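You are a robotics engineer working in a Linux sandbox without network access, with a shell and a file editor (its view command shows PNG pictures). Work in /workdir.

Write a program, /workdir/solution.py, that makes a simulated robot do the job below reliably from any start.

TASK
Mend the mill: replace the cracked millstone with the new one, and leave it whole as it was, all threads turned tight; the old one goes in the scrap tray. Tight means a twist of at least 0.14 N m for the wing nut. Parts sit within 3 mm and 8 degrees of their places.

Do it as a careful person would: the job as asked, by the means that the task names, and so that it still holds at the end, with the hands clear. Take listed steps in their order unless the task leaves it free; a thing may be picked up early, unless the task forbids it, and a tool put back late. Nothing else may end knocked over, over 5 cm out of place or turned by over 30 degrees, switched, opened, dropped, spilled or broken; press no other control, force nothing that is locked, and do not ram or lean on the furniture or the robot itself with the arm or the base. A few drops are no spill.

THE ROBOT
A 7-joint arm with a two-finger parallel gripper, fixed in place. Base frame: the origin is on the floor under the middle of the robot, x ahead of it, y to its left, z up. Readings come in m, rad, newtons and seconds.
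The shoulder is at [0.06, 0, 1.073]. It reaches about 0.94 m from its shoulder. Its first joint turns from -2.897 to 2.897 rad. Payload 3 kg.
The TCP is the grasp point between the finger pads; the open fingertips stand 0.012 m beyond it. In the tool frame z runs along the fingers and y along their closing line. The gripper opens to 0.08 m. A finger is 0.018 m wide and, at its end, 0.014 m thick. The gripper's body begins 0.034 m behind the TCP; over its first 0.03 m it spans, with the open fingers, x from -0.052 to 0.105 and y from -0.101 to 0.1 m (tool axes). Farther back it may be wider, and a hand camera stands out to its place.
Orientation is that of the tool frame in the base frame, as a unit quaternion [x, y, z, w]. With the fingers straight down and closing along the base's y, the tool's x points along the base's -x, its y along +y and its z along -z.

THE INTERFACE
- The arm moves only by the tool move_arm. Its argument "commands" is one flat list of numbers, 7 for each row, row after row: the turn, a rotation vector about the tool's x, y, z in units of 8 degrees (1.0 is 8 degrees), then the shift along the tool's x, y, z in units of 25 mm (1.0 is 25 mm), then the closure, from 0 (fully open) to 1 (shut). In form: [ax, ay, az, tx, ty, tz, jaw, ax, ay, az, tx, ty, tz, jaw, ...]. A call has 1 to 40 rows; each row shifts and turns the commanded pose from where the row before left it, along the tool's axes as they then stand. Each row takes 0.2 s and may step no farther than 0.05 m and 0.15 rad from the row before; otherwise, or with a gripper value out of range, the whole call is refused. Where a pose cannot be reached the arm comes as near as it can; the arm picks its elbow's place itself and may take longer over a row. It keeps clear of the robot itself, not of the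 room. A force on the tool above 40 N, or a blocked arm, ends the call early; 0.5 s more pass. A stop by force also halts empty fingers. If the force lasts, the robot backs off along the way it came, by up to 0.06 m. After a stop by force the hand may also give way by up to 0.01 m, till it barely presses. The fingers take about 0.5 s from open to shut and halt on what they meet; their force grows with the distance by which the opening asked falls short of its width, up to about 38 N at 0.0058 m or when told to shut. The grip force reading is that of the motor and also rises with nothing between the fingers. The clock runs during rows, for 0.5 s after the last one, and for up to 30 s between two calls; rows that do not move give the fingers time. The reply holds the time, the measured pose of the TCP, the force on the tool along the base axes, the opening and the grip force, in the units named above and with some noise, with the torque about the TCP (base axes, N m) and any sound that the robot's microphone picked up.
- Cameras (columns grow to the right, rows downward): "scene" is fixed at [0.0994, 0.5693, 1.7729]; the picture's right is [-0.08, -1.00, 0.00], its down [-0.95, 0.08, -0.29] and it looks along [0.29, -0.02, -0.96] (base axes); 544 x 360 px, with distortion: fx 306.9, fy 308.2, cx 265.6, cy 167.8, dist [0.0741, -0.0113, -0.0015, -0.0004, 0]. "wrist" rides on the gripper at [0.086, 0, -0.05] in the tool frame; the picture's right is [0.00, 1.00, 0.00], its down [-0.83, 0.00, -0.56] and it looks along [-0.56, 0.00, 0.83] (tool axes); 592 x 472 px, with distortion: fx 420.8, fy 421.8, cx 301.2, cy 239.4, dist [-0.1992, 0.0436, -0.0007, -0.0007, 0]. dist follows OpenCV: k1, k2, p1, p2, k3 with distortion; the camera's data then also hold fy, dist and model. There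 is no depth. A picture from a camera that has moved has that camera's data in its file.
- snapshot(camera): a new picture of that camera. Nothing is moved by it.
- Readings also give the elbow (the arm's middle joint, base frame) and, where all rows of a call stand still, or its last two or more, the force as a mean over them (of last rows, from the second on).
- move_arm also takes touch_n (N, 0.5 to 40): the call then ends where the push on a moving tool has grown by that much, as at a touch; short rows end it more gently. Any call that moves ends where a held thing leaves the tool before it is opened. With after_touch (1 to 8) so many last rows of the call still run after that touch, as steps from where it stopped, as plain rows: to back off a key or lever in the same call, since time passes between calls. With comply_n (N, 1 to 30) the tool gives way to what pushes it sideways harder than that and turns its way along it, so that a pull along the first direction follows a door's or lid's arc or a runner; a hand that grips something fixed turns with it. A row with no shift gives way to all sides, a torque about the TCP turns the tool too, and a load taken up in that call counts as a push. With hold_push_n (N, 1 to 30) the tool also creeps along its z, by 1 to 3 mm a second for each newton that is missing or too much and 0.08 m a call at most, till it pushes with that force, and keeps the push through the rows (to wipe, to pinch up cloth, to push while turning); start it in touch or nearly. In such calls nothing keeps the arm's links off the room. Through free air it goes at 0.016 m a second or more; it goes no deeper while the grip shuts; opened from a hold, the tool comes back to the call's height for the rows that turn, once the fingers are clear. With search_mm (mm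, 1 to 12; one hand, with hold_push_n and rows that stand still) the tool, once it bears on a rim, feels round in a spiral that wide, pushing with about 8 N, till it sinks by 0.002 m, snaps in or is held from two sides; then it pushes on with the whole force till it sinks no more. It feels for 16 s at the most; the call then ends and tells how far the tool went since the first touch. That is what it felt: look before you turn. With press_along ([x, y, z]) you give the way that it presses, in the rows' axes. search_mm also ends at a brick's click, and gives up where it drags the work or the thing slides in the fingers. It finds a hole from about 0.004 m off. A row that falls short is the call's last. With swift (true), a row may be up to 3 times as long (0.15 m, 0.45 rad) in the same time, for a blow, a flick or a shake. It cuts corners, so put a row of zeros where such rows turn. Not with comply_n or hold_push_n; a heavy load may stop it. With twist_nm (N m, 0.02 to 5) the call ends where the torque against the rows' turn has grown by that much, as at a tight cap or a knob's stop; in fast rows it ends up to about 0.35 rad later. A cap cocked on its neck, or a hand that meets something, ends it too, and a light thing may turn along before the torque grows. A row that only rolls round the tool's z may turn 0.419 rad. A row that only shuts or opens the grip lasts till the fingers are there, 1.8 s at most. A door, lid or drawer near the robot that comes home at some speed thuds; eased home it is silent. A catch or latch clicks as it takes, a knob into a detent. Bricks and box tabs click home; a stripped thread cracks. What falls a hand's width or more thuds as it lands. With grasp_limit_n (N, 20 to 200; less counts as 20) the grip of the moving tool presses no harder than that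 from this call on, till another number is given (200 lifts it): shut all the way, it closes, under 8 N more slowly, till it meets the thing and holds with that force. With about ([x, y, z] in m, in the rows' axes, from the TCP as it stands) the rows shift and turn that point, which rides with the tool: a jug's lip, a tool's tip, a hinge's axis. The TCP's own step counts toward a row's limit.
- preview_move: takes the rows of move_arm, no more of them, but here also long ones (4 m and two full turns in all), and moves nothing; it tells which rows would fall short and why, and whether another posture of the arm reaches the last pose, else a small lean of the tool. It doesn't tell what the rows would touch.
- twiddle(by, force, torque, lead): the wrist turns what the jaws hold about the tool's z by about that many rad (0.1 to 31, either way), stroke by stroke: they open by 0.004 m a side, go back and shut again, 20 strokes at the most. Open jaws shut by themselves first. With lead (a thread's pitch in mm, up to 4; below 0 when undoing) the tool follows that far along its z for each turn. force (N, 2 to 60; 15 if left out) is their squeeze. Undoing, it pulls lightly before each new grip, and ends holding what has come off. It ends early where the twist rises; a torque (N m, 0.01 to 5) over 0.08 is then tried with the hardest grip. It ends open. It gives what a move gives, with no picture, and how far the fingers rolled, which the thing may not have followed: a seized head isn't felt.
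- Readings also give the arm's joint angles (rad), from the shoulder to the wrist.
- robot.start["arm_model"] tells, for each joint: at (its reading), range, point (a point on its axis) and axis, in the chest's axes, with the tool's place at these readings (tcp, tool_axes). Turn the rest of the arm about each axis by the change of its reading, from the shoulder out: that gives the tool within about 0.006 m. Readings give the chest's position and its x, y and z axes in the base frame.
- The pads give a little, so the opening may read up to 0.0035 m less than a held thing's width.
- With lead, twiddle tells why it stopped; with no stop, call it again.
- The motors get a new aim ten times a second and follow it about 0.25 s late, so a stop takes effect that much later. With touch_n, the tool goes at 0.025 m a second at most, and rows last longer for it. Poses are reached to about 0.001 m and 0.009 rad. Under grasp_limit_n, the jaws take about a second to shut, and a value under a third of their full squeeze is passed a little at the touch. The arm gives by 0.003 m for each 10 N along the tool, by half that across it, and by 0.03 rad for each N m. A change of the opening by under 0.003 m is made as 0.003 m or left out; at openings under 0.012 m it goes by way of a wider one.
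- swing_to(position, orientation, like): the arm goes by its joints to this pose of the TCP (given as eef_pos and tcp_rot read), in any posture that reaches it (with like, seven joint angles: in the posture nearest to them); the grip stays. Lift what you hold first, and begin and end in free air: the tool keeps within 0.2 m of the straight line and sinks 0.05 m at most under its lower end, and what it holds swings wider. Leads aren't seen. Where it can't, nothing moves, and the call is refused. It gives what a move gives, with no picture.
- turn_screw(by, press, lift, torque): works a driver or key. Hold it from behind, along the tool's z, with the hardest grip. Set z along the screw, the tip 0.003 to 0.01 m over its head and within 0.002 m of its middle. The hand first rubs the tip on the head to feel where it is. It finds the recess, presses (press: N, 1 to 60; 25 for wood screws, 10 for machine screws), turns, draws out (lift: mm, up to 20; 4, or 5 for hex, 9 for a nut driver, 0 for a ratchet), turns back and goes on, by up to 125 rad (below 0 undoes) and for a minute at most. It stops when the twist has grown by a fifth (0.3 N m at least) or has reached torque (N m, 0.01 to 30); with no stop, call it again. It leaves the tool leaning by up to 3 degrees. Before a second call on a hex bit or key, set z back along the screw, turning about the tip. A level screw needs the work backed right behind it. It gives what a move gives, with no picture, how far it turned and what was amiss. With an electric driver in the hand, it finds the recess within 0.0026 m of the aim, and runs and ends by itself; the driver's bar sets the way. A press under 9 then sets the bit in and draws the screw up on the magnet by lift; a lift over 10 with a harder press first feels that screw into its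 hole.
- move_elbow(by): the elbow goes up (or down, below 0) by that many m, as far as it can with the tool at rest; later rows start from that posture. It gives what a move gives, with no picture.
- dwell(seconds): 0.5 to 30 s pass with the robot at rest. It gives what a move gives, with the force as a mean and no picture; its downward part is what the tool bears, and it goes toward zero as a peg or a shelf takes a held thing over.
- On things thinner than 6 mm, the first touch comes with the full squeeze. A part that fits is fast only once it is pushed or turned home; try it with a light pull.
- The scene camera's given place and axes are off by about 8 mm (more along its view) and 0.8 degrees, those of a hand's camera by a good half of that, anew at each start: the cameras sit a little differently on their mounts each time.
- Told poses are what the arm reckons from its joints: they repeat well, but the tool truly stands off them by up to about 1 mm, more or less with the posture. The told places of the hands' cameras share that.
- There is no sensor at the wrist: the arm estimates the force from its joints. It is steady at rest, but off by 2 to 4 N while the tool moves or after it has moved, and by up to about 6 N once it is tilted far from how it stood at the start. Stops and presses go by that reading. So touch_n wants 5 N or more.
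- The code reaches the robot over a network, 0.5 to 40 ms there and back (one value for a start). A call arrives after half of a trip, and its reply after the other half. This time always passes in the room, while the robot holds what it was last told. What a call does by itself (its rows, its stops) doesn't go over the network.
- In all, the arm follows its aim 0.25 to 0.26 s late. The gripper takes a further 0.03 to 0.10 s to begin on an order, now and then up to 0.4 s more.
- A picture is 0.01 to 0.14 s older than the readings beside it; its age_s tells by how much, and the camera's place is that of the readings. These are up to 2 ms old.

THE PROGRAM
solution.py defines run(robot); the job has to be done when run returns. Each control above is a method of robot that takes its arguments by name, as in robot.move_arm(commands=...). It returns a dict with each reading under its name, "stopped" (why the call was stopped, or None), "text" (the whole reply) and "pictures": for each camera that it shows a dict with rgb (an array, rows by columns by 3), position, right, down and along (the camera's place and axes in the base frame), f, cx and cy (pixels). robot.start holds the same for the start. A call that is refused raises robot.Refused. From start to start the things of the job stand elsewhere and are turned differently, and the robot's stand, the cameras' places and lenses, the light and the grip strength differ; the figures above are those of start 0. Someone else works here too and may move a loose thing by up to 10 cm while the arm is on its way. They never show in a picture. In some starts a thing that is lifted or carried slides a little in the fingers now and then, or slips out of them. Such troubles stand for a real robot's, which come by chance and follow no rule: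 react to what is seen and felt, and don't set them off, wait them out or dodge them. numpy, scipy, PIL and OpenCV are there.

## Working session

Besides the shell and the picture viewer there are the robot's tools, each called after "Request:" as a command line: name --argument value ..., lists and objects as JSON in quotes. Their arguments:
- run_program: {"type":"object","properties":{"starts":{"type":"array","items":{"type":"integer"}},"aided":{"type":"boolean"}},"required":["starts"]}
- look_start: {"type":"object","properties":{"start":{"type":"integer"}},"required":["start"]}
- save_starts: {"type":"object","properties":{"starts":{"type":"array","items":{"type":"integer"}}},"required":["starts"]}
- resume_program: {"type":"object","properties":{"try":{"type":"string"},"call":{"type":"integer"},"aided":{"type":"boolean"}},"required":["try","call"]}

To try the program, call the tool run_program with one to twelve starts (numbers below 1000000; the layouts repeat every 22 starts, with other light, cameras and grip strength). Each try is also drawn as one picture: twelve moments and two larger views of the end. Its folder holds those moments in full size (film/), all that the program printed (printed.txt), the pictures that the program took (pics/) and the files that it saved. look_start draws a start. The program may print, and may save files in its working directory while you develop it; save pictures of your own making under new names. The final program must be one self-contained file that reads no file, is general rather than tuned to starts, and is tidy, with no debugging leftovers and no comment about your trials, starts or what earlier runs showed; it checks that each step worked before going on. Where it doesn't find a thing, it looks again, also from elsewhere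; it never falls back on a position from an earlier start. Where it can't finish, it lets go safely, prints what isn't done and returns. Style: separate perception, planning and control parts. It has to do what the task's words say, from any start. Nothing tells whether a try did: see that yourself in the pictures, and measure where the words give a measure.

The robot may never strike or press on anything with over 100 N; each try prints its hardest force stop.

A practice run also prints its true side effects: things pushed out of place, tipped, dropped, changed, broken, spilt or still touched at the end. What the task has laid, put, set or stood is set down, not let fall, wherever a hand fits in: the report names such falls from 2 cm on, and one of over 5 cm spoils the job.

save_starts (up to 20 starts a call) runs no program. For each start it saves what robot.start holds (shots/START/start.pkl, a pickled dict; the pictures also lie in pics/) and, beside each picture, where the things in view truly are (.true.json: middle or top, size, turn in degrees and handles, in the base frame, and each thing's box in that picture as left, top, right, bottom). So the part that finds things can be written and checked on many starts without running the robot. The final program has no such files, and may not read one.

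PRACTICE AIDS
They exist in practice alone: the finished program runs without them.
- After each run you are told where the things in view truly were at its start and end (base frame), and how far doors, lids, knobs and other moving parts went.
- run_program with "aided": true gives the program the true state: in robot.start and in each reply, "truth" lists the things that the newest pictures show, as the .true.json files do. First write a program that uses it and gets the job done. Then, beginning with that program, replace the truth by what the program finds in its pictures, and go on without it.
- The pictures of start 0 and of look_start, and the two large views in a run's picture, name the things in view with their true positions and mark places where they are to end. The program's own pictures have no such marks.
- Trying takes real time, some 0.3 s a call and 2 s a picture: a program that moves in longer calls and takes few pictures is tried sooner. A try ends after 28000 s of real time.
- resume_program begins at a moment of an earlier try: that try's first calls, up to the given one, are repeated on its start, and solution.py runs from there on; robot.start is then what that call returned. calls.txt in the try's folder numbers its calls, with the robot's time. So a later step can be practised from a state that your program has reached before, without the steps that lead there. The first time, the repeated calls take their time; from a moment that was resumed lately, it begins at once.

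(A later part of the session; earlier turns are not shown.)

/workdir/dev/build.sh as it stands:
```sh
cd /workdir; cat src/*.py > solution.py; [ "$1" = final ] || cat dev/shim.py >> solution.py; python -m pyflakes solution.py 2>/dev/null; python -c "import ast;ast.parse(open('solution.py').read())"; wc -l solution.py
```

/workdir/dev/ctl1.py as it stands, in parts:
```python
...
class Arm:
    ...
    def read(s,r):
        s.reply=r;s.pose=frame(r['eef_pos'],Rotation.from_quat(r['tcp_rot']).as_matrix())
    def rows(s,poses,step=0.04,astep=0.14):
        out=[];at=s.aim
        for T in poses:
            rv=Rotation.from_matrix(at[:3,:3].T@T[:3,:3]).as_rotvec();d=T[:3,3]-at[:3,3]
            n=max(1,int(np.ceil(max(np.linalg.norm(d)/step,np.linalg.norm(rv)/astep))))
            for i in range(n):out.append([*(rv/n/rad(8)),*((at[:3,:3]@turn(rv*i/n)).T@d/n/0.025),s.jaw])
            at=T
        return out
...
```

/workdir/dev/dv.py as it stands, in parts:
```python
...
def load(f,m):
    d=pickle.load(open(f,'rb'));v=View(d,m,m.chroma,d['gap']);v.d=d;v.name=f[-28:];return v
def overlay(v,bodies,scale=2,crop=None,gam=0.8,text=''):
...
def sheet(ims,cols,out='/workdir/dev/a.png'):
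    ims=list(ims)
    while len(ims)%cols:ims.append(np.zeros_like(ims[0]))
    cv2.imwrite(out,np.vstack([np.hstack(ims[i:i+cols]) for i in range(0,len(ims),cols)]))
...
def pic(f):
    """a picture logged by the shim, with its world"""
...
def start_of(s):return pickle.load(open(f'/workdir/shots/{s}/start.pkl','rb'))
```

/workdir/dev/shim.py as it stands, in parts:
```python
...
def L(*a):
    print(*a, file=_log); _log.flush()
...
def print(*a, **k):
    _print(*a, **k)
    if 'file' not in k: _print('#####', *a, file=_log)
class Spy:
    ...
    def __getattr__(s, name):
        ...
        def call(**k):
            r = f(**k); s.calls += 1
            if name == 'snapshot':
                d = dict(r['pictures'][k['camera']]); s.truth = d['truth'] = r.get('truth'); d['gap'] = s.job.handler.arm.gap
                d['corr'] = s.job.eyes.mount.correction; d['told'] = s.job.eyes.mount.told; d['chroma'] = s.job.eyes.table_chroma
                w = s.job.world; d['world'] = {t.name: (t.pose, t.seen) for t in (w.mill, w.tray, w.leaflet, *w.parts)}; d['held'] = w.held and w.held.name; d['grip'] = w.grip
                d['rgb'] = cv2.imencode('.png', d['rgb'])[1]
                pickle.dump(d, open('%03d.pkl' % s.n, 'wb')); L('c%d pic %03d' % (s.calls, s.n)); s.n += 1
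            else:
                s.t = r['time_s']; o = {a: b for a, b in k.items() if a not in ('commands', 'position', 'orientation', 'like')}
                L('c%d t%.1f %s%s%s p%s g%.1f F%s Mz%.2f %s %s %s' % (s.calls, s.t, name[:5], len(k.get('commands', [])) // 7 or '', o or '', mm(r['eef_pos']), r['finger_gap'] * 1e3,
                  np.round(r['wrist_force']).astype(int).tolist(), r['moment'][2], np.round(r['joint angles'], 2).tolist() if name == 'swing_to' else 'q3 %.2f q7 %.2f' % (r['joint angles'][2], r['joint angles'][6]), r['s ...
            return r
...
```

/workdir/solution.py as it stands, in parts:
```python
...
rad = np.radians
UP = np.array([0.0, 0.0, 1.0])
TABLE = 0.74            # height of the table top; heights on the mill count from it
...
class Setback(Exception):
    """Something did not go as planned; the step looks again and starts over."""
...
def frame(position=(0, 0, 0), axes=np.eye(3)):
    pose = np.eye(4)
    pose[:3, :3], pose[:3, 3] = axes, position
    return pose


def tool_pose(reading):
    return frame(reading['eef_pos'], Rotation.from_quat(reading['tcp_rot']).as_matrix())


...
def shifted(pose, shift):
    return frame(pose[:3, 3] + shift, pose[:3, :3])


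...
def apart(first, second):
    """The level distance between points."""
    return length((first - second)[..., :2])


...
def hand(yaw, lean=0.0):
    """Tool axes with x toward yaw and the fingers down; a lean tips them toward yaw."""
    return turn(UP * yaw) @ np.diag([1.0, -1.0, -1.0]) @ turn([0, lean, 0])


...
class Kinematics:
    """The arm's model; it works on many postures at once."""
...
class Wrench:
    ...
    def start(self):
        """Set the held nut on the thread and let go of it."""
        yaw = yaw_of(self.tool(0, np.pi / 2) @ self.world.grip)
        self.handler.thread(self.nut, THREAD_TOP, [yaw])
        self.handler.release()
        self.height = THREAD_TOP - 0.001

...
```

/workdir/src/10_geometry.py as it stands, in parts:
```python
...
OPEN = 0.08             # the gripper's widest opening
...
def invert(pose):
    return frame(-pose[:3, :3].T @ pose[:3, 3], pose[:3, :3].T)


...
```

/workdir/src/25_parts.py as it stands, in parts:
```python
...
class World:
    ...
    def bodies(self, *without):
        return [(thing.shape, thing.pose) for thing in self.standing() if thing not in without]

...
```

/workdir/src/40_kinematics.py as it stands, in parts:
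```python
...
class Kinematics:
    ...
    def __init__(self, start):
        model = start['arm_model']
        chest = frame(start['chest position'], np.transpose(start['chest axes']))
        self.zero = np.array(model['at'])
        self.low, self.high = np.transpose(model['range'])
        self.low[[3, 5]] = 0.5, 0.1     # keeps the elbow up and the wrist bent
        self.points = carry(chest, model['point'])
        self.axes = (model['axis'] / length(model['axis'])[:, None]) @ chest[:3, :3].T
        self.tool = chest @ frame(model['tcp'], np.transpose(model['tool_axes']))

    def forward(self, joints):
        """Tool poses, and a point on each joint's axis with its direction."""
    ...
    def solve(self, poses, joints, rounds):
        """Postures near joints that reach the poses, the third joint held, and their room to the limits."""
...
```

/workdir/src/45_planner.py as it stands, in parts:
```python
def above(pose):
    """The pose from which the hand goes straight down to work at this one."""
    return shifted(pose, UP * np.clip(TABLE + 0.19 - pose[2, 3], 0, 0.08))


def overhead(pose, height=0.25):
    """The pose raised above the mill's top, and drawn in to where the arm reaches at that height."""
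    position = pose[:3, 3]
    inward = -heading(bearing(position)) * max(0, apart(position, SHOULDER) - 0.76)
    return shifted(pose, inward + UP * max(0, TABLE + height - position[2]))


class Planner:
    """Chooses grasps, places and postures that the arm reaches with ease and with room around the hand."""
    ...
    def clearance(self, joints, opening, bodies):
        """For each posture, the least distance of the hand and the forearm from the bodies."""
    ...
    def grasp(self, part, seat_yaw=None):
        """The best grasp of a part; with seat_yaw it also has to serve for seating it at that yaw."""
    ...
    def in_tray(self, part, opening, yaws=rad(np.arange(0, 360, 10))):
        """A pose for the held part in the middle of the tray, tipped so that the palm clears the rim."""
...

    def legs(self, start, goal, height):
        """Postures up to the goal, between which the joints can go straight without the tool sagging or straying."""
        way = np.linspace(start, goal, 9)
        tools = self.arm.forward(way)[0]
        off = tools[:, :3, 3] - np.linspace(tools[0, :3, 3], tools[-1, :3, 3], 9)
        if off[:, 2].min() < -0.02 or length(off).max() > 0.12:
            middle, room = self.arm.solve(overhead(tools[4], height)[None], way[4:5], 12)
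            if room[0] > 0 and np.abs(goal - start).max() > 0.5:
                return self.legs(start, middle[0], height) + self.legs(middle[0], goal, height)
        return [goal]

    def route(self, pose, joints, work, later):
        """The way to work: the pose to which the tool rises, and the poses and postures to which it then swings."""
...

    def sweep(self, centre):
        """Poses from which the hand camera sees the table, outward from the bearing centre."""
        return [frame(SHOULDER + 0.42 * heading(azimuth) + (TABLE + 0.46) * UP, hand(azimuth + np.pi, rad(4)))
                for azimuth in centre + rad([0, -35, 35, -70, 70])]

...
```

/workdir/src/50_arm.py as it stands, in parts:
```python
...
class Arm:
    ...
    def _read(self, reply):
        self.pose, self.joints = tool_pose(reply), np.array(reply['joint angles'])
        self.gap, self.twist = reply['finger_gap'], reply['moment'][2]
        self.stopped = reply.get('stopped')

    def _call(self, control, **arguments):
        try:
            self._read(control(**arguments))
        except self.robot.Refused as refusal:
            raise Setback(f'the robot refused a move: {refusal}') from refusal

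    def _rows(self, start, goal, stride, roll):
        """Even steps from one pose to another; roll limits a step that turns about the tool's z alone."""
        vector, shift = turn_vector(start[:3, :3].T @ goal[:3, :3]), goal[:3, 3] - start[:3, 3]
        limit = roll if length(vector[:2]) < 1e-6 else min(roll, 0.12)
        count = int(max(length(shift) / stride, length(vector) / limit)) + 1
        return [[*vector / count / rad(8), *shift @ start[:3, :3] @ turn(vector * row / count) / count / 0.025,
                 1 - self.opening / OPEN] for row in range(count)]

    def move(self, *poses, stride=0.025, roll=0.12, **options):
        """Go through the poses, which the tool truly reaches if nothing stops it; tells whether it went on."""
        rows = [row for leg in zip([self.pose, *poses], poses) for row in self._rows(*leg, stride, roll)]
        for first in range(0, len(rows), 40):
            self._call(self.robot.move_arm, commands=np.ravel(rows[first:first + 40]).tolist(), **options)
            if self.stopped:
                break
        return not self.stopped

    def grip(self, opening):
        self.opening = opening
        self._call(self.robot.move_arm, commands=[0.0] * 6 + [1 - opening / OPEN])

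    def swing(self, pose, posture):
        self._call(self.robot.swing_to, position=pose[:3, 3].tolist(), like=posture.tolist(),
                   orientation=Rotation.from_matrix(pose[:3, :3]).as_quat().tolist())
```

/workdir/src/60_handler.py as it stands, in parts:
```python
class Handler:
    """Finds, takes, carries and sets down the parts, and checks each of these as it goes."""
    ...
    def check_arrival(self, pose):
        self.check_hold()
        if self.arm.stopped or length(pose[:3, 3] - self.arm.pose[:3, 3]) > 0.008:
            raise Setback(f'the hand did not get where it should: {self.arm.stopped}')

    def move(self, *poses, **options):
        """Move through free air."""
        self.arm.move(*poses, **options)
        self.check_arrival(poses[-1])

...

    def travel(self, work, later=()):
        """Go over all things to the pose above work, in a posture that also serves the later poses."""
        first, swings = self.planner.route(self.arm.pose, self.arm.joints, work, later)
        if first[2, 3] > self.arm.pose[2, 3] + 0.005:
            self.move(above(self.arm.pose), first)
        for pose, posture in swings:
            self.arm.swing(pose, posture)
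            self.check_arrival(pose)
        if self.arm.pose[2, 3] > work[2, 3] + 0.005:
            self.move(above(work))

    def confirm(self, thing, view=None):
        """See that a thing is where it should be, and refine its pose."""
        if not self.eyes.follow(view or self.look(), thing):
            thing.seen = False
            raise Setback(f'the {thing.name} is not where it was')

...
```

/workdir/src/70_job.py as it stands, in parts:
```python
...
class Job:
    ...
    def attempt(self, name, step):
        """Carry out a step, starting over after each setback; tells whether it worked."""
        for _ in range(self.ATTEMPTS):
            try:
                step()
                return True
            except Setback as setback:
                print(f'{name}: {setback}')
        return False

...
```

```bash
cd /workdir && awk '/===== take off the runner/,0' runs/022_start2/log.txt | cut -c1-200 | head -50; grep -B4 -m1 "#####" runs/022_start1/log.txt runs/022_start3/log.txt | cut -c1-220
```

```text
===== take off the runner
c125 t199.6 move_8 p[728.8 108.9 990.3] g36.1 F[2, 0, 1] Mz0.12 q3 0.04 q7 -0.27  
c126 t202.4 swing p[690.2 -44.6 990.1] g36.1 F[2, 0, 0] Mz0.06 [-0.16, 0.24, -0.01, 2.09, 1.18, 0.7, 1.24]  
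c127 t203.5 move_3 p[690.2 -45.5 930.7] g36.1 F[1, 0, 0] Mz-0.03 q3 0.01 q7 1.09  
c128 t204.9 move_1 p[690.4 -45.2 930.5] g80.1 F[1, -1, 0] Mz0.06 q3 0.01 q7 1.10  
c129 pic 016
      SEE runner q0.98 [689.5 -44.7 841.8] yaw[-22.1] tilt[0.0] ERR [-0.5 0.3 -0.2] yaw [-0.1] truetilt 0  
c130 t205.9 move_1 p[689.7 -44.4 929.1] g80.1 F[2, -1, 0] Mz0.08 q3 0.01 q7 1.09  
c131 t210.0 move_18{'touch_n': 10} p[689.4 -44.1 858.3] g80.1 F[1, 0, 0] Mz0.01 q3 0.04 q7 0.93  
c132 pic 017
      SEE runner q0.66 [689.6 -44.6 842.0] yaw[-22.4] tilt[0.1] ERR [-0.4 0.4 0.0] yaw [-0.4] truetilt 0  
c133 t211.0 move_1{'touch_n': 10} p[690.0 -44.4 858.1] g80.1 F[1, -1, -1] Mz0.21 q3 0.04 q7 0.93  
c134 t212.5 move_1 p[690.0 -44.3 857.4] g56.6 F[1, -1, 0] Mz0.14 q3 0.04 q7 0.92  
c135 t216.0 move_15{'touch_n': 10} p[690.3 -44.1 913.1] g56.8 F[1, 0, -2] Mz0.04 q3 0.02 q7 1.05  
c136 t217.8 move_4 p[689.5 -43.7 990.7] g56.8 F[0, -1, -1] Mz0.02 q3 -0.01 q7 1.24  
c137 t219.4 swing p[497.9 -149.9 990.4] g56.8 F[2, -1, -2] Mz-0.02 [-0.44, -0.21, -0.02, 2.63, 1.24, 0.69, 1.1]  
c138 t221.4 move_7 p[499.3 -149.8 835.1] g56.8 F[2, -2, -1] Mz0.28 q3 -0.03 q7 0.54  
c139 pic 018
      SEE runner q0.28 [490.1 -149.6 820.7] yaw[-39.4] tilt[1.0] ERR [-9.2 0.4 18.7] yaw [0.6] truetilt 0 slip [-4.3 -5.2 -6.6] [-2.0 0.6 1.5] REJECTED
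c140 t222.3 move_1 p[498.4 -148.5 834.8] g56.8 F[1, -2, -2] Mz0.04 q3 -0.03 q7 0.55  
c141 t226.6 move_21{'touch_n': 10} p[498.2 -149.1 772.7] g56.8 F[2, -2, -1] Mz0.31 q3 -0.03 q7 0.37 stopped in row 19: the force on the tool changed by as much as was asked; the commanded pose now lie
c142 t227.6 move_5{'touch_n': 10} p[498.0 -149.1 772.6] g56.8 F[0, 0, -2] Mz-0.05 q3 -0.03 q7 0.37 stopped in row 3: the force on the tool changed by as much as was asked; the commanded pose now lies 
c143 t228.7 move_5{'touch_n': 10} p[497.8 -149.2 772.5] g56.8 F[0, -1, -2] Mz-0.08 q3 -0.03 q7 0.37 stopped in row 3: the force on the tool changed by as much as was asked; the commanded pose now lies
##### take off the runner: the runner meets something above its place
c144 t231.7 move_10 p[497.1 -150.7 990.4] g56.8 F[2, 0, -2] Mz0.00 q3 -0.05 q7 1.09  
c145 t232.5 swing p[498.4 -149.3 989.6] g56.8 F[1, -2, -3] Mz0.00 [-0.41, -0.21, -0.04, 2.63, 1.25, 0.68, 1.1]  
c146 t234.4 move_7 p[498.6 -150.0 835.6] g56.8 F[1, 1, -2] Mz-0.06 q3 -0.05 q7 0.54  
c147 pic 019
      SEE runner q0.24 [498.4 -151.7 818.5] yaw[-36.8] tilt[0.1] ERR [0.4 -1.7 15.5] yaw [3.2] truetilt 0 slip [-1.6 1.3 -0.0] [0.4 -0.1 -0.1] REJECTED
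c148 t235.3 move_1 p[498.5 -149.9 835.6] g56.8 F[1, 1, -2] Mz-0.06 q3 -0.05 q7 0.55  
c149 t239.6 move_21{'touch_n': 10} p[497.8 -150.0 772.1] g56.8 F[1, -2, -1] Mz0.13 q3 -0.02 q7 0.37 stopped in row 18: the force on the tool changed by as much as was asked; the commanded pose now lie
c150 t240.6 move_5{'touch_n': 10} p[497.6 -150.0 772.0] g56.8 F[0, -1, 0] Mz-0.03 q3 -0.02 q7 0.37 stopped in row 2: the force on the tool changed by as much as was asked; the commanded pose now lies 
c151 t241.7 move_5{'touch_n': 10} p[497.4 -150.0 772.0] g56.8 F[1, -1, -1] Mz0.00 q3 -0.02 q7 0.36 stopped in row 3: the force on the tool changed by as much as was asked; the commanded pose now lies 
##### take off the runner: the runner meets something above its place
c152 t244.7 move_10 p[496.8 -151.5 990.1] g56.8 F[1, 0, -2] Mz-0.06 q3 -0.04 q7 1.10  
c153 t245.4 swing p[498.3 -149.9 989.8] g56.8 F[3, 0, -1] Mz0.04 [-0.43, -0.2, -0.03, 2.63, 1.25, 0.69, 1.1]  
c154 t247.3 move_7 p[498.8 -150.3 835.3] g56.8 F[2, -1, -2] Mz-0.03 q3 -0.04 q7 0.55  
c155 pic 020
      SEE runner q0.24 [498.2 -151.6 818.9] yaw[-35.0] tilt[0.7] ERR [0.3 -1.7 15.9] yaw [5.0] truetilt 1 slip [-1.2 0.8 -0.6] [1.8 -0.5 -1.2] REJECTED
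c156 t248.3 move_1 p[498.6 -149.5 836.1] g56.8 F[1, 1, -2] Mz-0.06 q3 -0.04 q7 0.56  
c157 t252.5 move_21{'touch_n': 10} p[498.8 -149.6 772.1] g56.8 F[2, -2, -1] Mz0.21 q3 -0.04 q7 0.36 stopped in row 18: the force on the tool changed by as much as was asked; the commanded pose now lie
c158 t253.6 move_5{'touch_n': 10} p[498.6 -149.6 772.0] g56.8 F[2, 0, -1] Mz-0.04 q3 -0.04 q7 0.36 stopped in row 3: the force on the tool changed by as much as was asked; the commanded pose now lies 
c159 t254.6 move_5{'touch_n': 10} p[498.5 -149.6 772.0] g56.8 F[1, 0, 0] Mz0.00 q3 -0.04 q7 0.36 stopped in row 2: the force on the tool changed by as much as was asked; the commanded pose now lies on
##### take off the runner: the runner meets something above its place
c160 t257.6 move_10 p[498.3 -150.3 989.6] g56.8 F[0, -1, -3] Mz-0.03 q3 -0.06 q7 1.09  
c161 t258.4 swing p[498.3 -149.2 990.3] g56.8 F[1, 1, -3] Mz-0.06 [-0.4, -0.21, -0.05, 2.63, 1.25, 0.68, 1.09]  
c162 t260.3 move_7 p[498.1 -149.2 834.9] g56.8 F[2, 0, -2] Mz0.08 q3 -0.07 q7 0.55  
c163 pic 021
      SEE runner q0.26 [497.5 -151.0 818.0] yaw[-35.9] tilt[0.6] ERR [0.7 -1.0 15.0] yaw [5.1] truetilt 0 slip [-1.6 1.2 -0.4] [0.9 -0.4 -0.8] REJECTED
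c164 t261.2 move_1 p[499.1 -150.0 835.3] g56.8 F[2, 0, -3] Mz0.06 q3 -0.07 q7 0.56  
runs/022_start1/log.txt-c160 t263.2 move_1{'touch_n': 10} p[586.4 547.1 838.7] g80.0 F[0, 2, 0] Mz0.03 q3 -0.03 q7 -1.07  
runs/022_start1/log.txt-c161 t264.6 move_1 p[586.1 547.2 838.6] g57.3 F[0, 2, -1] Mz-0.15 q3 -0.03 q7 -1.08  
runs/022_start1/log.txt-c162 t269.3 move_21{'touch_n': 10} p[586.9 548.2 914.6] g57.3 F[-1, 2, -4] Mz-0.09 q3 -0.02 q7 -1.14  
runs/022_start1/log.txt-c163 t270.9 move_4 p[585.8 547.9 989.6] g57.3 F[-1, 2, -2] Mz-0.19 q3 -0.02 q7 -1.22  
runs/022_start1/log.txt:##### put the cracked stone in the scrap tray: the robot refused a move: it found no way there; nothing moved
--
runs/022_start3/log.txt-c167 pic 023
runs/022_start3/log.txt-      SEE cracked stone q0.93 [678.8 341.9 744.5] yaw[-173.7] tilt[0.2] ERR [-0.2 0.9 0.5] yaw [-3.7] truetilt 0  
runs/022_start3/log.txt-===== fit the new stone
runs/022_start3/log.txt-c168 t275.4 move_10 p[678.2 337.8 1070.5] g67.9 F[-1, -1, 0] Mz0.04 q3 -0.01 q7 -0.98  
runs/022_start3/log.txt:##### fit the new stone: the robot refused a move: it found no way there; nothing moved
```

```bash
cd /workdir && grep -n "swing" runs/022_start3/log.txt | tail -3 | cut -c1-200;  grep -n "swing" runs/022_start1/log.txt | tail -4 | cut -c1-200; cat > dev/u1.py <<'EOF'
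exec(open('/workdir/dev/dv.py').read())
def show(P,j,work):
    f,sw=P.route(P.arm.forward(j[None])[0][0],j,work,())
    j=P.arm.solve(f[None],j[None],8)[0][0]
    for T,p in sw:
        W=np.linspace(j,p,9);X=P.arm.forward(W)[0];print('from',j,'to',p);print(np.c_[X[:,:3,3],P.clearance(W,OPEN,P.world.bodies())]);j=p
v=pic('/workdir/runs/022_start3/023.pkl');w=v.world;P=Planner(start_of(3),w)
j=np.array(eval(os.popen("grep swing /workdir/runs/022_start3/log.txt|tail -2|head -1|grep -o '\\[[^[]*\\]  $'").read()))
print(j)
g=P.grasp(w.new);show(P,j,w.new.pose@g.tool)
f=sorted(glob.glob('/workdir/runs/022_start1/*.pkl'))[-3];print(f)
v=pic(f);w=v.world;P=Planner(start_of(1),w);w.held=w.old;w.grip=invert(v.tool)@w.old.pose
j=np.array(eval(os.popen("grep swing /workdir/runs/022_start1/log.txt|tail -3|head -1|grep -o '\\[[^[]*\\]  $'").read()))
show(P,j,P.in_tray(w.old,0.068)@invert(w.grip))
EOF
OMP_NUM_THREADS=1 python dev/u1.py
cat > dev/u2.py <<'EOF'
exec(open('/workdir/dev/dv.py').read())
ims=[]
for f in sys.argv[1:]:
    v=pic(f);ims.append(overlay(v,[],scale=1))
sheet(ims,min(3,len(ims)))
EOF
python dev/u2.py runs/022_start2/017.pkl runs/022_start2/018.pkl runs/022_start0/046.pkl
```

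```text
181:c159 t259.6 swing p[555.6 488.2 989.7] g57.1 F[0, 0, -1] Mz0.02 [0.68, 0.58, 0.03, 1.44, 0.32, 1.22, 0.22]  
182:c160 t262.3 swing p[678.7 337.6 990.0] g57.1 F[0, 0, 0] Mz0.19 [0.64, 0.88, 0.0, 0.96, -0.48, 1.7, -0.9]  
202:c169 t279.9 swing p[335.2 317.0 1200.0] g67.9 F[-1, 0, 0] Mz0.07 [0.82, -0.4, 0.03, 2.14, 0.01, 1.47, -0.01]  
161:c144 t239.0 swing p[245.4 461.9 989.9] g57.0 F[-1, 3, -2] Mz-0.12 [1.33, 0.05, 0.1, 2.29, -0.89, 1.14, -0.88]  
173:c153 t255.0 swing p[586.6 547.2 990.0] g80.0 F[0, 1, 0] Mz0.03 [0.99, 0.85, -0.01, 1.1, -0.78, 1.38, -1.24]  
193:c164 t274.8 swing p[642.1 209.7 989.8] g57.3 F[-1, 2, -2] Mz0.14 [0.55, 0.4, -0.0, 1.8, -0.81, 1.27, -0.98]  
205:c173 t289.4 swing p[350.5 302.8 1200.2] g80.0 F[0, 1, -2] Mz-0.01 [0.78, -0.4, 0.03, 2.14, 0.01, 1.47, -0.01]  
[ 0.64  0.88  0.    0.96 -0.48  1.7  -0.9 ]
from [ 0.6513  0.9129  0.      0.6999 -0.5013  1.9058 -0.9997] to [ 1.5742  0.4047 -0.      2.4687 -2.2716  2.2055 -3.4183]
[[0.6777 0.3353 1.07   0.04  ]
 [0.6368 0.3492 1.0579 0.04  ]
 [0.5964 0.3651 1.0581 0.04  ]
 [0.5553 0.3864 1.0662 0.04  ]
 [0.5099 0.4143 1.0772 0.04  ]
 [0.4562 0.4465 1.0863 0.04  ]
 [0.3909 0.4775 1.0892 0.04  ]
 [0.3132 0.4998 1.0839 0.04  ]
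 [0.2256 0.5048 1.07   0.04  ]]
/workdir/runs/022_start1/021.pkl
from [ 0.9905  0.8458 -0.01    1.0964 -0.7789  1.3859 -1.2453] to [ 0.6862  0.7124 -0.005   1.219  -0.0298  1.2465  0.1522]
[[0.5835 0.5487 0.99   0.04  ]
 [0.5904 0.5347 0.9848 0.04  ]
 [0.5968 0.5219 0.981  0.04  ]
 [0.6029 0.51   0.9786 0.04  ]
 [0.6088 0.4991 0.9779 0.04  ]
 [0.6149 0.489  0.9786 0.04  ]
 [0.6213 0.4794 0.9809 0.04  ]
 [0.6282 0.4703 0.9847 0.04  ]
 [0.6358 0.4614 0.99   0.04  ]]
from [ 0.6862  0.7124 -0.005   1.219  -0.0298  1.2465  0.1522] to [ 0.3815  0.6445 -0.      1.4365  0.7178  0.9469  1.5545]
[[0.6358 0.4614 0.99   0.04  ]
 [0.6445 0.4525 0.9868 0.04  ]
 [0.6544 0.4427 0.9849 0.04  ]
 [0.6654 0.4319 0.9841 0.04  ]
 [0.6774 0.4198 0.9843 0.04  ]
 [0.6904 0.406  0.9852 0.04  ]
 [0.7042 0.3904 0.9866 0.04  ]
 [0.7185 0.3727 0.9883 0.04  ]
 [0.7331 0.3529 0.99   0.04  ]]
```

View /workdir/dev/a.png

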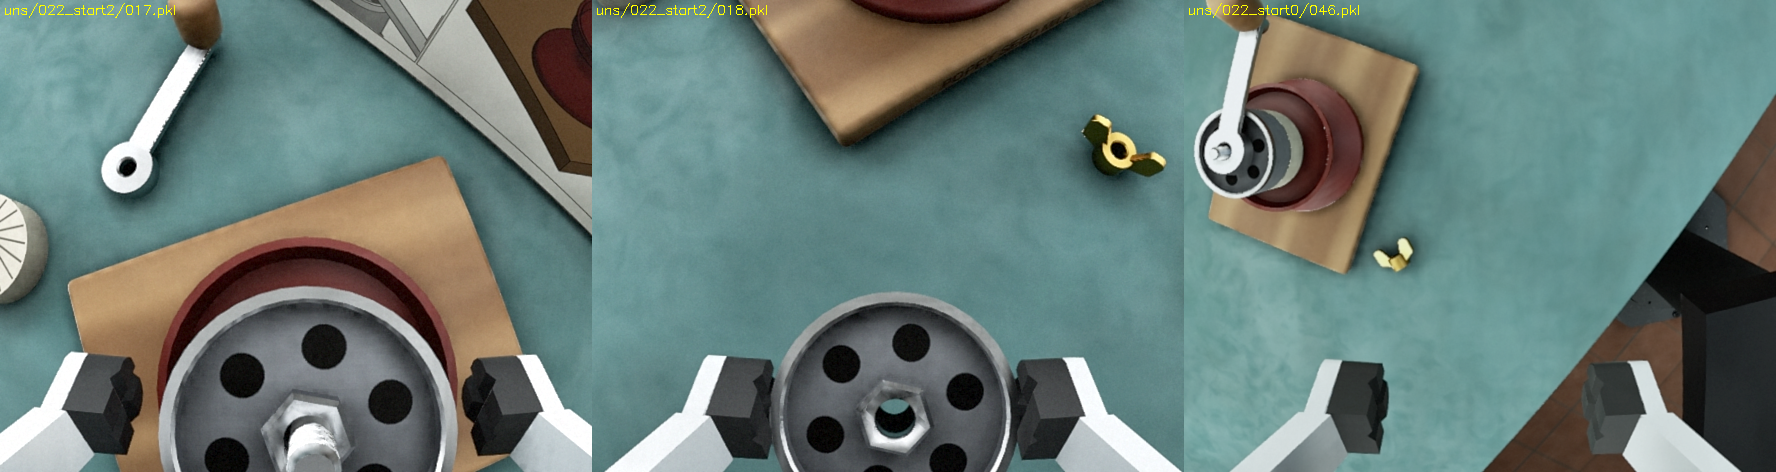

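```bash
cd /workdir && python - <<'EOF'
import pickle,numpy as np
st=pickle.load(open('shots/1/start.pkl','rb'));print(st['arm_model']['range'])
EOF
cat src/*.py > solution.py; cat >> solution.py <<'EOF'

def run(robot):
    st = robot.start
    K = Kinematics(st)
    j0 = np.array(st['joint angles']); p0 = tool_pose(st); print(j0)
    via = np.array([0.6862, 0.7124, -0.005, 1.219, -0.0298, 1.2465, 0.1522])
    goal = np.array([0.3815, 0.6445, -0., 1.4365, 0.7178, 0.9469, 1.5545])
    def sw(pose, like, tag):
        try:
            k = dict(like=like.tolist()) if like is not None else {}
            r = robot.swing_to(position=pose[:3, 3].tolist(), orientation=Rotation.from_matrix(pose[:3, :3]).as_quat().tolist(), **k)
            print(tag, 'ok', np.round(r['joint angles'], 2), r['time_s']); return True
        except robot.Refused as e:
            print(tag, 'refused', e); return False
    F = lambda j: K.forward(j[None])[0][0]
    for tag, j in (('via', via), ('goal', goal), ('half', (j0 + via) / 2), ('3/4', (j0 + 3 * via) / 4)):
        if sw(F(j), j, tag): sw(p0, j0, ' back')
    for dz in (0.03, 0.08):
        T = shifted(F(via), UP * dz); j = K.solve(T[None], via[None], 12)[0][0]
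        if sw(T, j, 'via+%g' % dz): sw(p0, j0, ' back')
    if sw(F(via), None, 'via nolike'): sw(p0, j0, ' back')
    for s in np.linspace(0.25, 1, 4): j = j0 + (via - j0) * s; sw(F(j), j, 'step %g' % s)
    for s in np.linspace(0.25, 1, 4): j = via + (goal - via) * s; sw(F(j), j, 'step2 %g' % s)
    robot.snapshot(camera='scene')
EOF
```

```text
[[-2.86234, 2.86234], [-1.72788, 1.72788], [-2.86234, 2.86234], [0.10472, 3.03687], [-2.86234, 2.86234], [-0.57596, 3.12414], [-3.64774, 2.07694]]
```

Request:
resume_program --try "022_start1" --call 163

```text
start 1: the program ran to its end; ended at 294 s after 19 calls; force stops 0; side effects: quern worn is still touched; picture: runs/023_start1/film.png
truly, at the start (base frame, m): seed mill foot middle [0.588, 0.545, 0.815], turned -70.0 degrees; new millstone middle [0.417, 0.471, 0.75], turned 19.0 degrees; runner stone middle [0.588, 0.545, 0.856], turned -70.0 degrees; mill crank middle [0.603, 0.506, 0.887], turned -70.0 degrees; wing nut middle [0.588, 0.545, 0.888], turned -70.0 degrees; cracked millstone middle [0.588, 0.545, 0.832], turned -70.0 degrees; scrap tray top [0.785, 0.375, 0.744], turned -45.0 degrees
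truly, at the end (base frame, m): seed mill foot middle [0.588, 0.546, 0.815], turned -70.0 degrees; new millstone middle [0.417, 0.471, 0.75], turned 19.0 degrees; runner stone middle [0.245, 0.462, 0.754], turned -47.0 degrees; mill crank middle [0.33, 0.602, 0.764], turned -13.0 degrees; wing nut middle [0.535, 0.317, 0.752], turned 172.0 degrees; cracked millstone middle [0.734, 0.35, 0.983], turned 65.0 degrees; scrap tray top [0.785, 0.375, 0.744], turned -45.0 degrees; scrap tray middle [0.785, 0.375, 0.752], turned -45.0 degrees
[ 0.998  0.902 -0.019  1.    -0.763  1.463 -1.218]
via refused it found no way there; nothing moved
goal refused it found no way there; nothing moved
half ok [ 0.83  0.81  0.01  1.11 -0.41  1.36 -0.52] 272.6
 back ok [ 0.99  0.9  -0.01  1.   -0.77  1.46 -1.22] 274.2
3/4 ok [ 0.74  0.76  0.03  1.16 -0.24  1.31 -0.18] 276.4
 back ok [ 0.99  0.91 -0.    1.   -0.78  1.47 -1.22] 278.5
via+0.03 refused it found no way there; nothing moved
via+0.08 refused it found no way there; nothing moved
via nolike ok [ 1.07  0.8  -0.6   1.21  0.4   1.29 -0.04] 281.2
 back ok [ 1.    0.9  -0.02  1.   -0.76  1.46 -1.22] 283.9
step 0.25 ok [ 0.91  0.86 -0.    1.05 -0.59  1.41 -0.87] 285.0
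step 0.5 ok [ 0.83  0.81  0.01  1.11 -0.4   1.36 -0.52] 286.2
step 0.75 ok [ 0.75  0.76  0.    1.16 -0.22  1.3  -0.19] 287.4
step 1 ok [ 0.69  0.71 -0.    1.23 -0.03  1.24  0.15] 288.6
step2 0.25 ok [ 0.62  0.7  -0.02  1.28  0.17  1.17  0.5 ] 289.8
step2 0.5 ok [0.53 0.68 0.   1.33 0.34 1.1  0.85] 291.0
step2 0.75 ok [ 0.47  0.66 -0.02  1.39  0.55  1.02  1.2 ] 292.2
step2 1 ok [0.38 0.64 0.01 1.44 0.72 0.95 1.55] 293.5
```

```bash
cd /workdir && python - <<'EOF'
def sub(f,a,b):
    s=open(f).read();assert s.count(a)==1,(f,a,s.count(a));open(f,'w').write(s.replace(a,b))
s=open('src/45_planner.py').read()
a=s.index('    def legs(');b=s.index('    def sweep(')
s=s[:a]+'''    def route(self, pose, joints, work, later, stride):
        """The way to work: the pose to which the tool rises, then poses and postures at most stride (rad) apart."""
        routes = []
        for height in (0.25, 0.29, 0.33):
            first, last = overhead(pose, height), overhead(work, height)
            postures, strain = self.arm.postures([[stage] for stage in (last, above(work), work, *later)])
            if not np.isfinite(strain[0]):
                continue
            start, goal = self.arm.solve(first[None], joints[None], 8)[0][0], postures[0, 0]
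            stops = np.linspace(start, goal, int(np.abs(goal - start).max() / stride) + 2)
            lifted, room = self.arm.solve(np.array([overhead(tool, height) for tool in self.arm.forward(stops)[0]]), stops, 8)
            stops[1:-1] = np.where(room[:, None] > 0, lifted, stops)[1:-1]
            way = np.vstack([np.linspace(*leg, 6) for leg in zip(stops, stops[1:])])
            poses = [*self.arm.forward(stops)[0][1:-1], last]
            routes.append((self.clearance(way, OPEN, self.world.bodies()).min(), first, list(zip(poses, stops[1:]))))
            if routes[-1][0] > 0.025:
                break
        if not routes:
            raise Setback('the arm does not reach that far')
        return max(routes, key=lambda route: route[0])[1:]

'''+s[b:]
open('src/45_planner.py','w').write(s)
s=open('src/60_handler.py').read()
a=s.index('    def travel(');b=s.index('    def confirm(')
s=s[:a]+'''    def swing(self, pose, posture):
        """Go by the joints to a posture; tells whether the robot found a way."""
        if not self.arm.swing(pose, posture):
            return False
        self.check_arrival(pose)
        return True

    def travel(self, work, later=()):
        """Go over all things to the pose above work, in a posture that also serves the later poses."""
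        for stride in (1.0, 0.3):
            first, swings = self.planner.route(self.arm.pose, self.arm.joints, work, later, stride)
            if first[2, 3] > self.arm.pose[2, 3] + 0.005:
                self.move(above(self.arm.pose), first)
            if all(self.swing(*each) for each in swings):
                break
        else:
            raise Setback('the arm finds no way there')
        if self.arm.pose[2, 3] > work[2, 3] + 0.005:
            self.move(above(work))

'''+s[b:]
open('src/60_handler.py','w').write(s)
s=open('src/50_arm.py').read()
a=s.index('    def _call(');b=s.index('    def _rows(')
s=s[:a]+s[b:]
s=s.replace("self._call(self.robot.move_arm, commands=np.ravel(rows[first:first + 40]).tolist(), **options)","self._read(self.robot.move_arm(commands=np.ravel(rows[first:first + 40]).tolist(), **options))")
s=s.replace("self._call(self.robot.move_arm, commands=[0.0] * 6 + [1 - opening / OPEN])","self._read(self.robot.move_arm(commands=[0.0] * 6 + [1 - opening / OPEN]))")
a=s.index('    def swing(')
s=s[:a]+'''    def swing(self, pose, posture):
        """Go to a pose by the joints; tells whether the robot found a way."""
        orientation = Rotation.from_matrix(pose[:3, :3]).as_quat().tolist()
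        try:
            self._read(self.robot.swing_to(position=pose[:3, 3].tolist(), orientation=orientation, like=posture.tolist()))
        except self.robot.Refused:
            return False
        return True


'''
open('src/50_arm.py','w').write(s)
sub('src/40_kinematics.py',"""        self.low[[3, 5]] = 0.5, 0.1     # keeps the elbow up and the wrist bent
""","""        self.low[3:6], self.high[4] = (0.5, -2.1, 0.1), 2.1     # keeps the elbow up and the wrist from flipping
""")
sub('src/70_job.py',"except Setback as setback:","except (Setback, self.handler.arm.robot.Refused) as setback:")
sub('dev/shim.py',"            r = f(**k); s.calls += 1\n","""            try: r = f(**k)
            except s.Refused as e:
                L('   refused', name, e, np.round(k.get('like', []), 2)); raise
            s.calls += 1
""")
EOF
cat src/*.py > solution.py; cat >> solution.py <<'EOF'

def run(robot):
    h = Handler(robot); A = h.arm
    for lean in (0, 45, 55, 60, 65, 70, -20, -25, -30, -35, -45):
        W = frame([0.52, 0.24, TABLE + 0.02], hand(rad(-80), rad(lean)))
        try:
            h.travel(W)
        except Setback as e:
            print(lean, e); continue
        A.grip(0.052)
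        for k in range(2):
            A.move(shifted(W, -0.016 * UP), stride=0.003, touch_n=7)
            piv = h.planner.arm.forward(A.joints[None])[1][0]
            print(lean, 'h %.1f' % ((A.pose[2, 3] - TABLE) * 1e3), (A.stopped or '')[:30], np.round(A.joints, 2), 'piv z', np.round(piv[3:, 2] - TABLE, 3))
        if lean in (60, 70, -30): robot.snapshot(camera='scene')
        h.move(above(A.pose))
    print(np.round(h.planner.arm.points, 3))
EOF
```

```text
(no output)
```

Request:
run_program --starts '[9]' --aided true

```text
start 9: the program ran to its end; ended at 161 s after 80 calls; force stops 0; side effects: none; picture: runs/024_start9/film.png
truly, at the start (base frame, m): seed mill foot middle [0.577, -0.018, 0.815], turned -51.0 degrees; new millstone middle [0.742, 0.203, 0.75], turned 59.0 degrees; runner stone middle [0.577, -0.018, 0.856], turned -51.0 degrees; mill crank middle [0.604, -0.05, 0.887], turned -51.0 degrees; wing nut middle [0.577, -0.018, 0.888], turned -51.0 degrees; cracked millstone middle [0.577, -0.018, 0.832], turned -51.0 degrees; scrap tray top [0.77, -0.24, 0.744], turned -90.0 degrees
truly, at the end (base frame, m): seed mill foot middle [0.577, -0.018, 0.815], turned -51.0 degrees; new millstone middle [0.742, 0.203, 0.75], turned 59.0 degrees; runner stone middle [0.577, -0.018, 0.856], turned -51.0 degrees; mill crank middle [0.604, -0.05, 0.887], turned -51.0 degrees; wing nut middle [0.577, -0.018, 0.888], turned -51.0 degrees; cracked millstone middle [0.577, -0.018, 0.832], turned -51.0 degrees; scrap tray top [0.77, -0.24, 0.744], turned -90.0 degrees; seed mill leaflet middle [0.961, 0.162, 0.873], turned -79.0 degrees
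n row 31: the force o [ 0.69  0.71 -0.02  1.96 -0.78  1.07 -0.48] piv z [0.52  0.216 0.216 0.085]
45 h 14.7 stopped in row 3: the force on [ 0.69  0.71 -0.02  1.96 -0.78  1.07 -0.48] piv z [0.52  0.216 0.216 0.085]
55 h 16.5 stopped in row 29: the force o [ 0.71  0.78  0.01  1.86 -0.83  1.27 -0.43] piv z [0.499 0.201 0.201 0.074]
55 h 16.5 stopped in row 2: the force on [ 0.71  0.78  0.01  1.86 -0.83  1.27 -0.43] piv z [0.499 0.201 0.201 0.074]
60 h 22.0 stopped in row 28: the force o [ 0.74  0.81  0.    1.82 -0.83  1.36 -0.44] piv z [0.491 0.196 0.196 0.073]
60 h 21.9 stopped in row 2: the force on [ 0.74  0.81  0.    1.82 -0.83  1.36 -0.43] piv z [0.491 0.195 0.195 0.072]
65 h 28.0 stopped in row 26: the force o [ 0.75  0.85  0.02  1.78 -0.86  1.46 -0.42] piv z [0.481 0.189 0.189 0.071]
65 h 27.7 stopped in row 2: the force on [ 0.75  0.85  0.02  1.77 -0.86  1.46 -0.42] piv z [0.481 0.189 0.189 0.071]
70 h 33.2 stopped in row 25: the force o [ 0.77  0.88  0.02  1.73 -0.9   1.55 -0.41] piv z [0.471 0.18  0.18  0.068]
70 h 33.0 stopped in row 3: the force on [ 0.77  0.88  0.02  1.74 -0.9   1.55 -0.42] piv z [0.471 0.18  0.18  0.067]
-20 h 14.5 stopped in row 32: the force o [ 0.48  0.55 -0.    2.24  0.98  0.41 -2.19] piv z [0.559 0.226 0.226 0.109]
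-20 h 14.4 stopped in row 2: the force on [ 0.48  0.55 -0.    2.25  0.98  0.4  -2.19] piv z [0.559 0.226 0.226 0.108]
-25 h 14.4 stopped in row 31: the force o [ 0.45  0.55  0.    2.23  1.09  0.47 -2.31] piv z [0.559 0.228 0.228 0.106]
-25 h 14.4 stopped in row 2: the force on [ 0.45  0.55  0.    2.23  1.09  0.47 -2.31] piv z [0.559 0.227 0.227 0.105]
-30 h 14.8 stopped in row 31: the force o [ 0.3   0.56  0.12  2.23  1.13  0.49 -2.4 ] piv z [0.557 0.226 0.226 0.101]
-30 h 14.8 stopped in row 3: the force on [ 0.3   0.56  0.13  2.23  1.13  0.49 -2.4 ] piv z [0.557 0.226 0.226 0.101]
-35 h 14.6 stopped in row 31: the force o [ 0.29  0.57  0.1   2.22  1.22  0.58 -2.49] piv z [0.555 0.224 0.224 0.096]
-35 h 14.6 stopped in row 2: the force on [ 0.29  0.57  0.11  2.22  1.21  0.58 -2.49] piv z [0.555 0.224 0.224 0.096]
-45 h 32.3 stopped in row 25: the force o [ 0.26  0.55  0.06  2.22  1.32  0.77 -2.61] piv z [0.559 0.232 0.232 0.103]
-45 h 32.0 stopped in row 2: the force on [ 0.26  0.55  0.06  2.21  1.31  0.77 -2.59] piv z [0.559 0.232 0.232 0.103]
[[ 0.06  -0.     1.073]
 [ 0.06  -0.     1.073]
 [-0.075 -0.018  1.358]
 [-0.016 -0.071  1.383]
 [ 0.309 -0.254  1.26 ]
 [ 0.309 -0.254  1.26 ]
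 [ 0.389 -0.29   1.152]]
```

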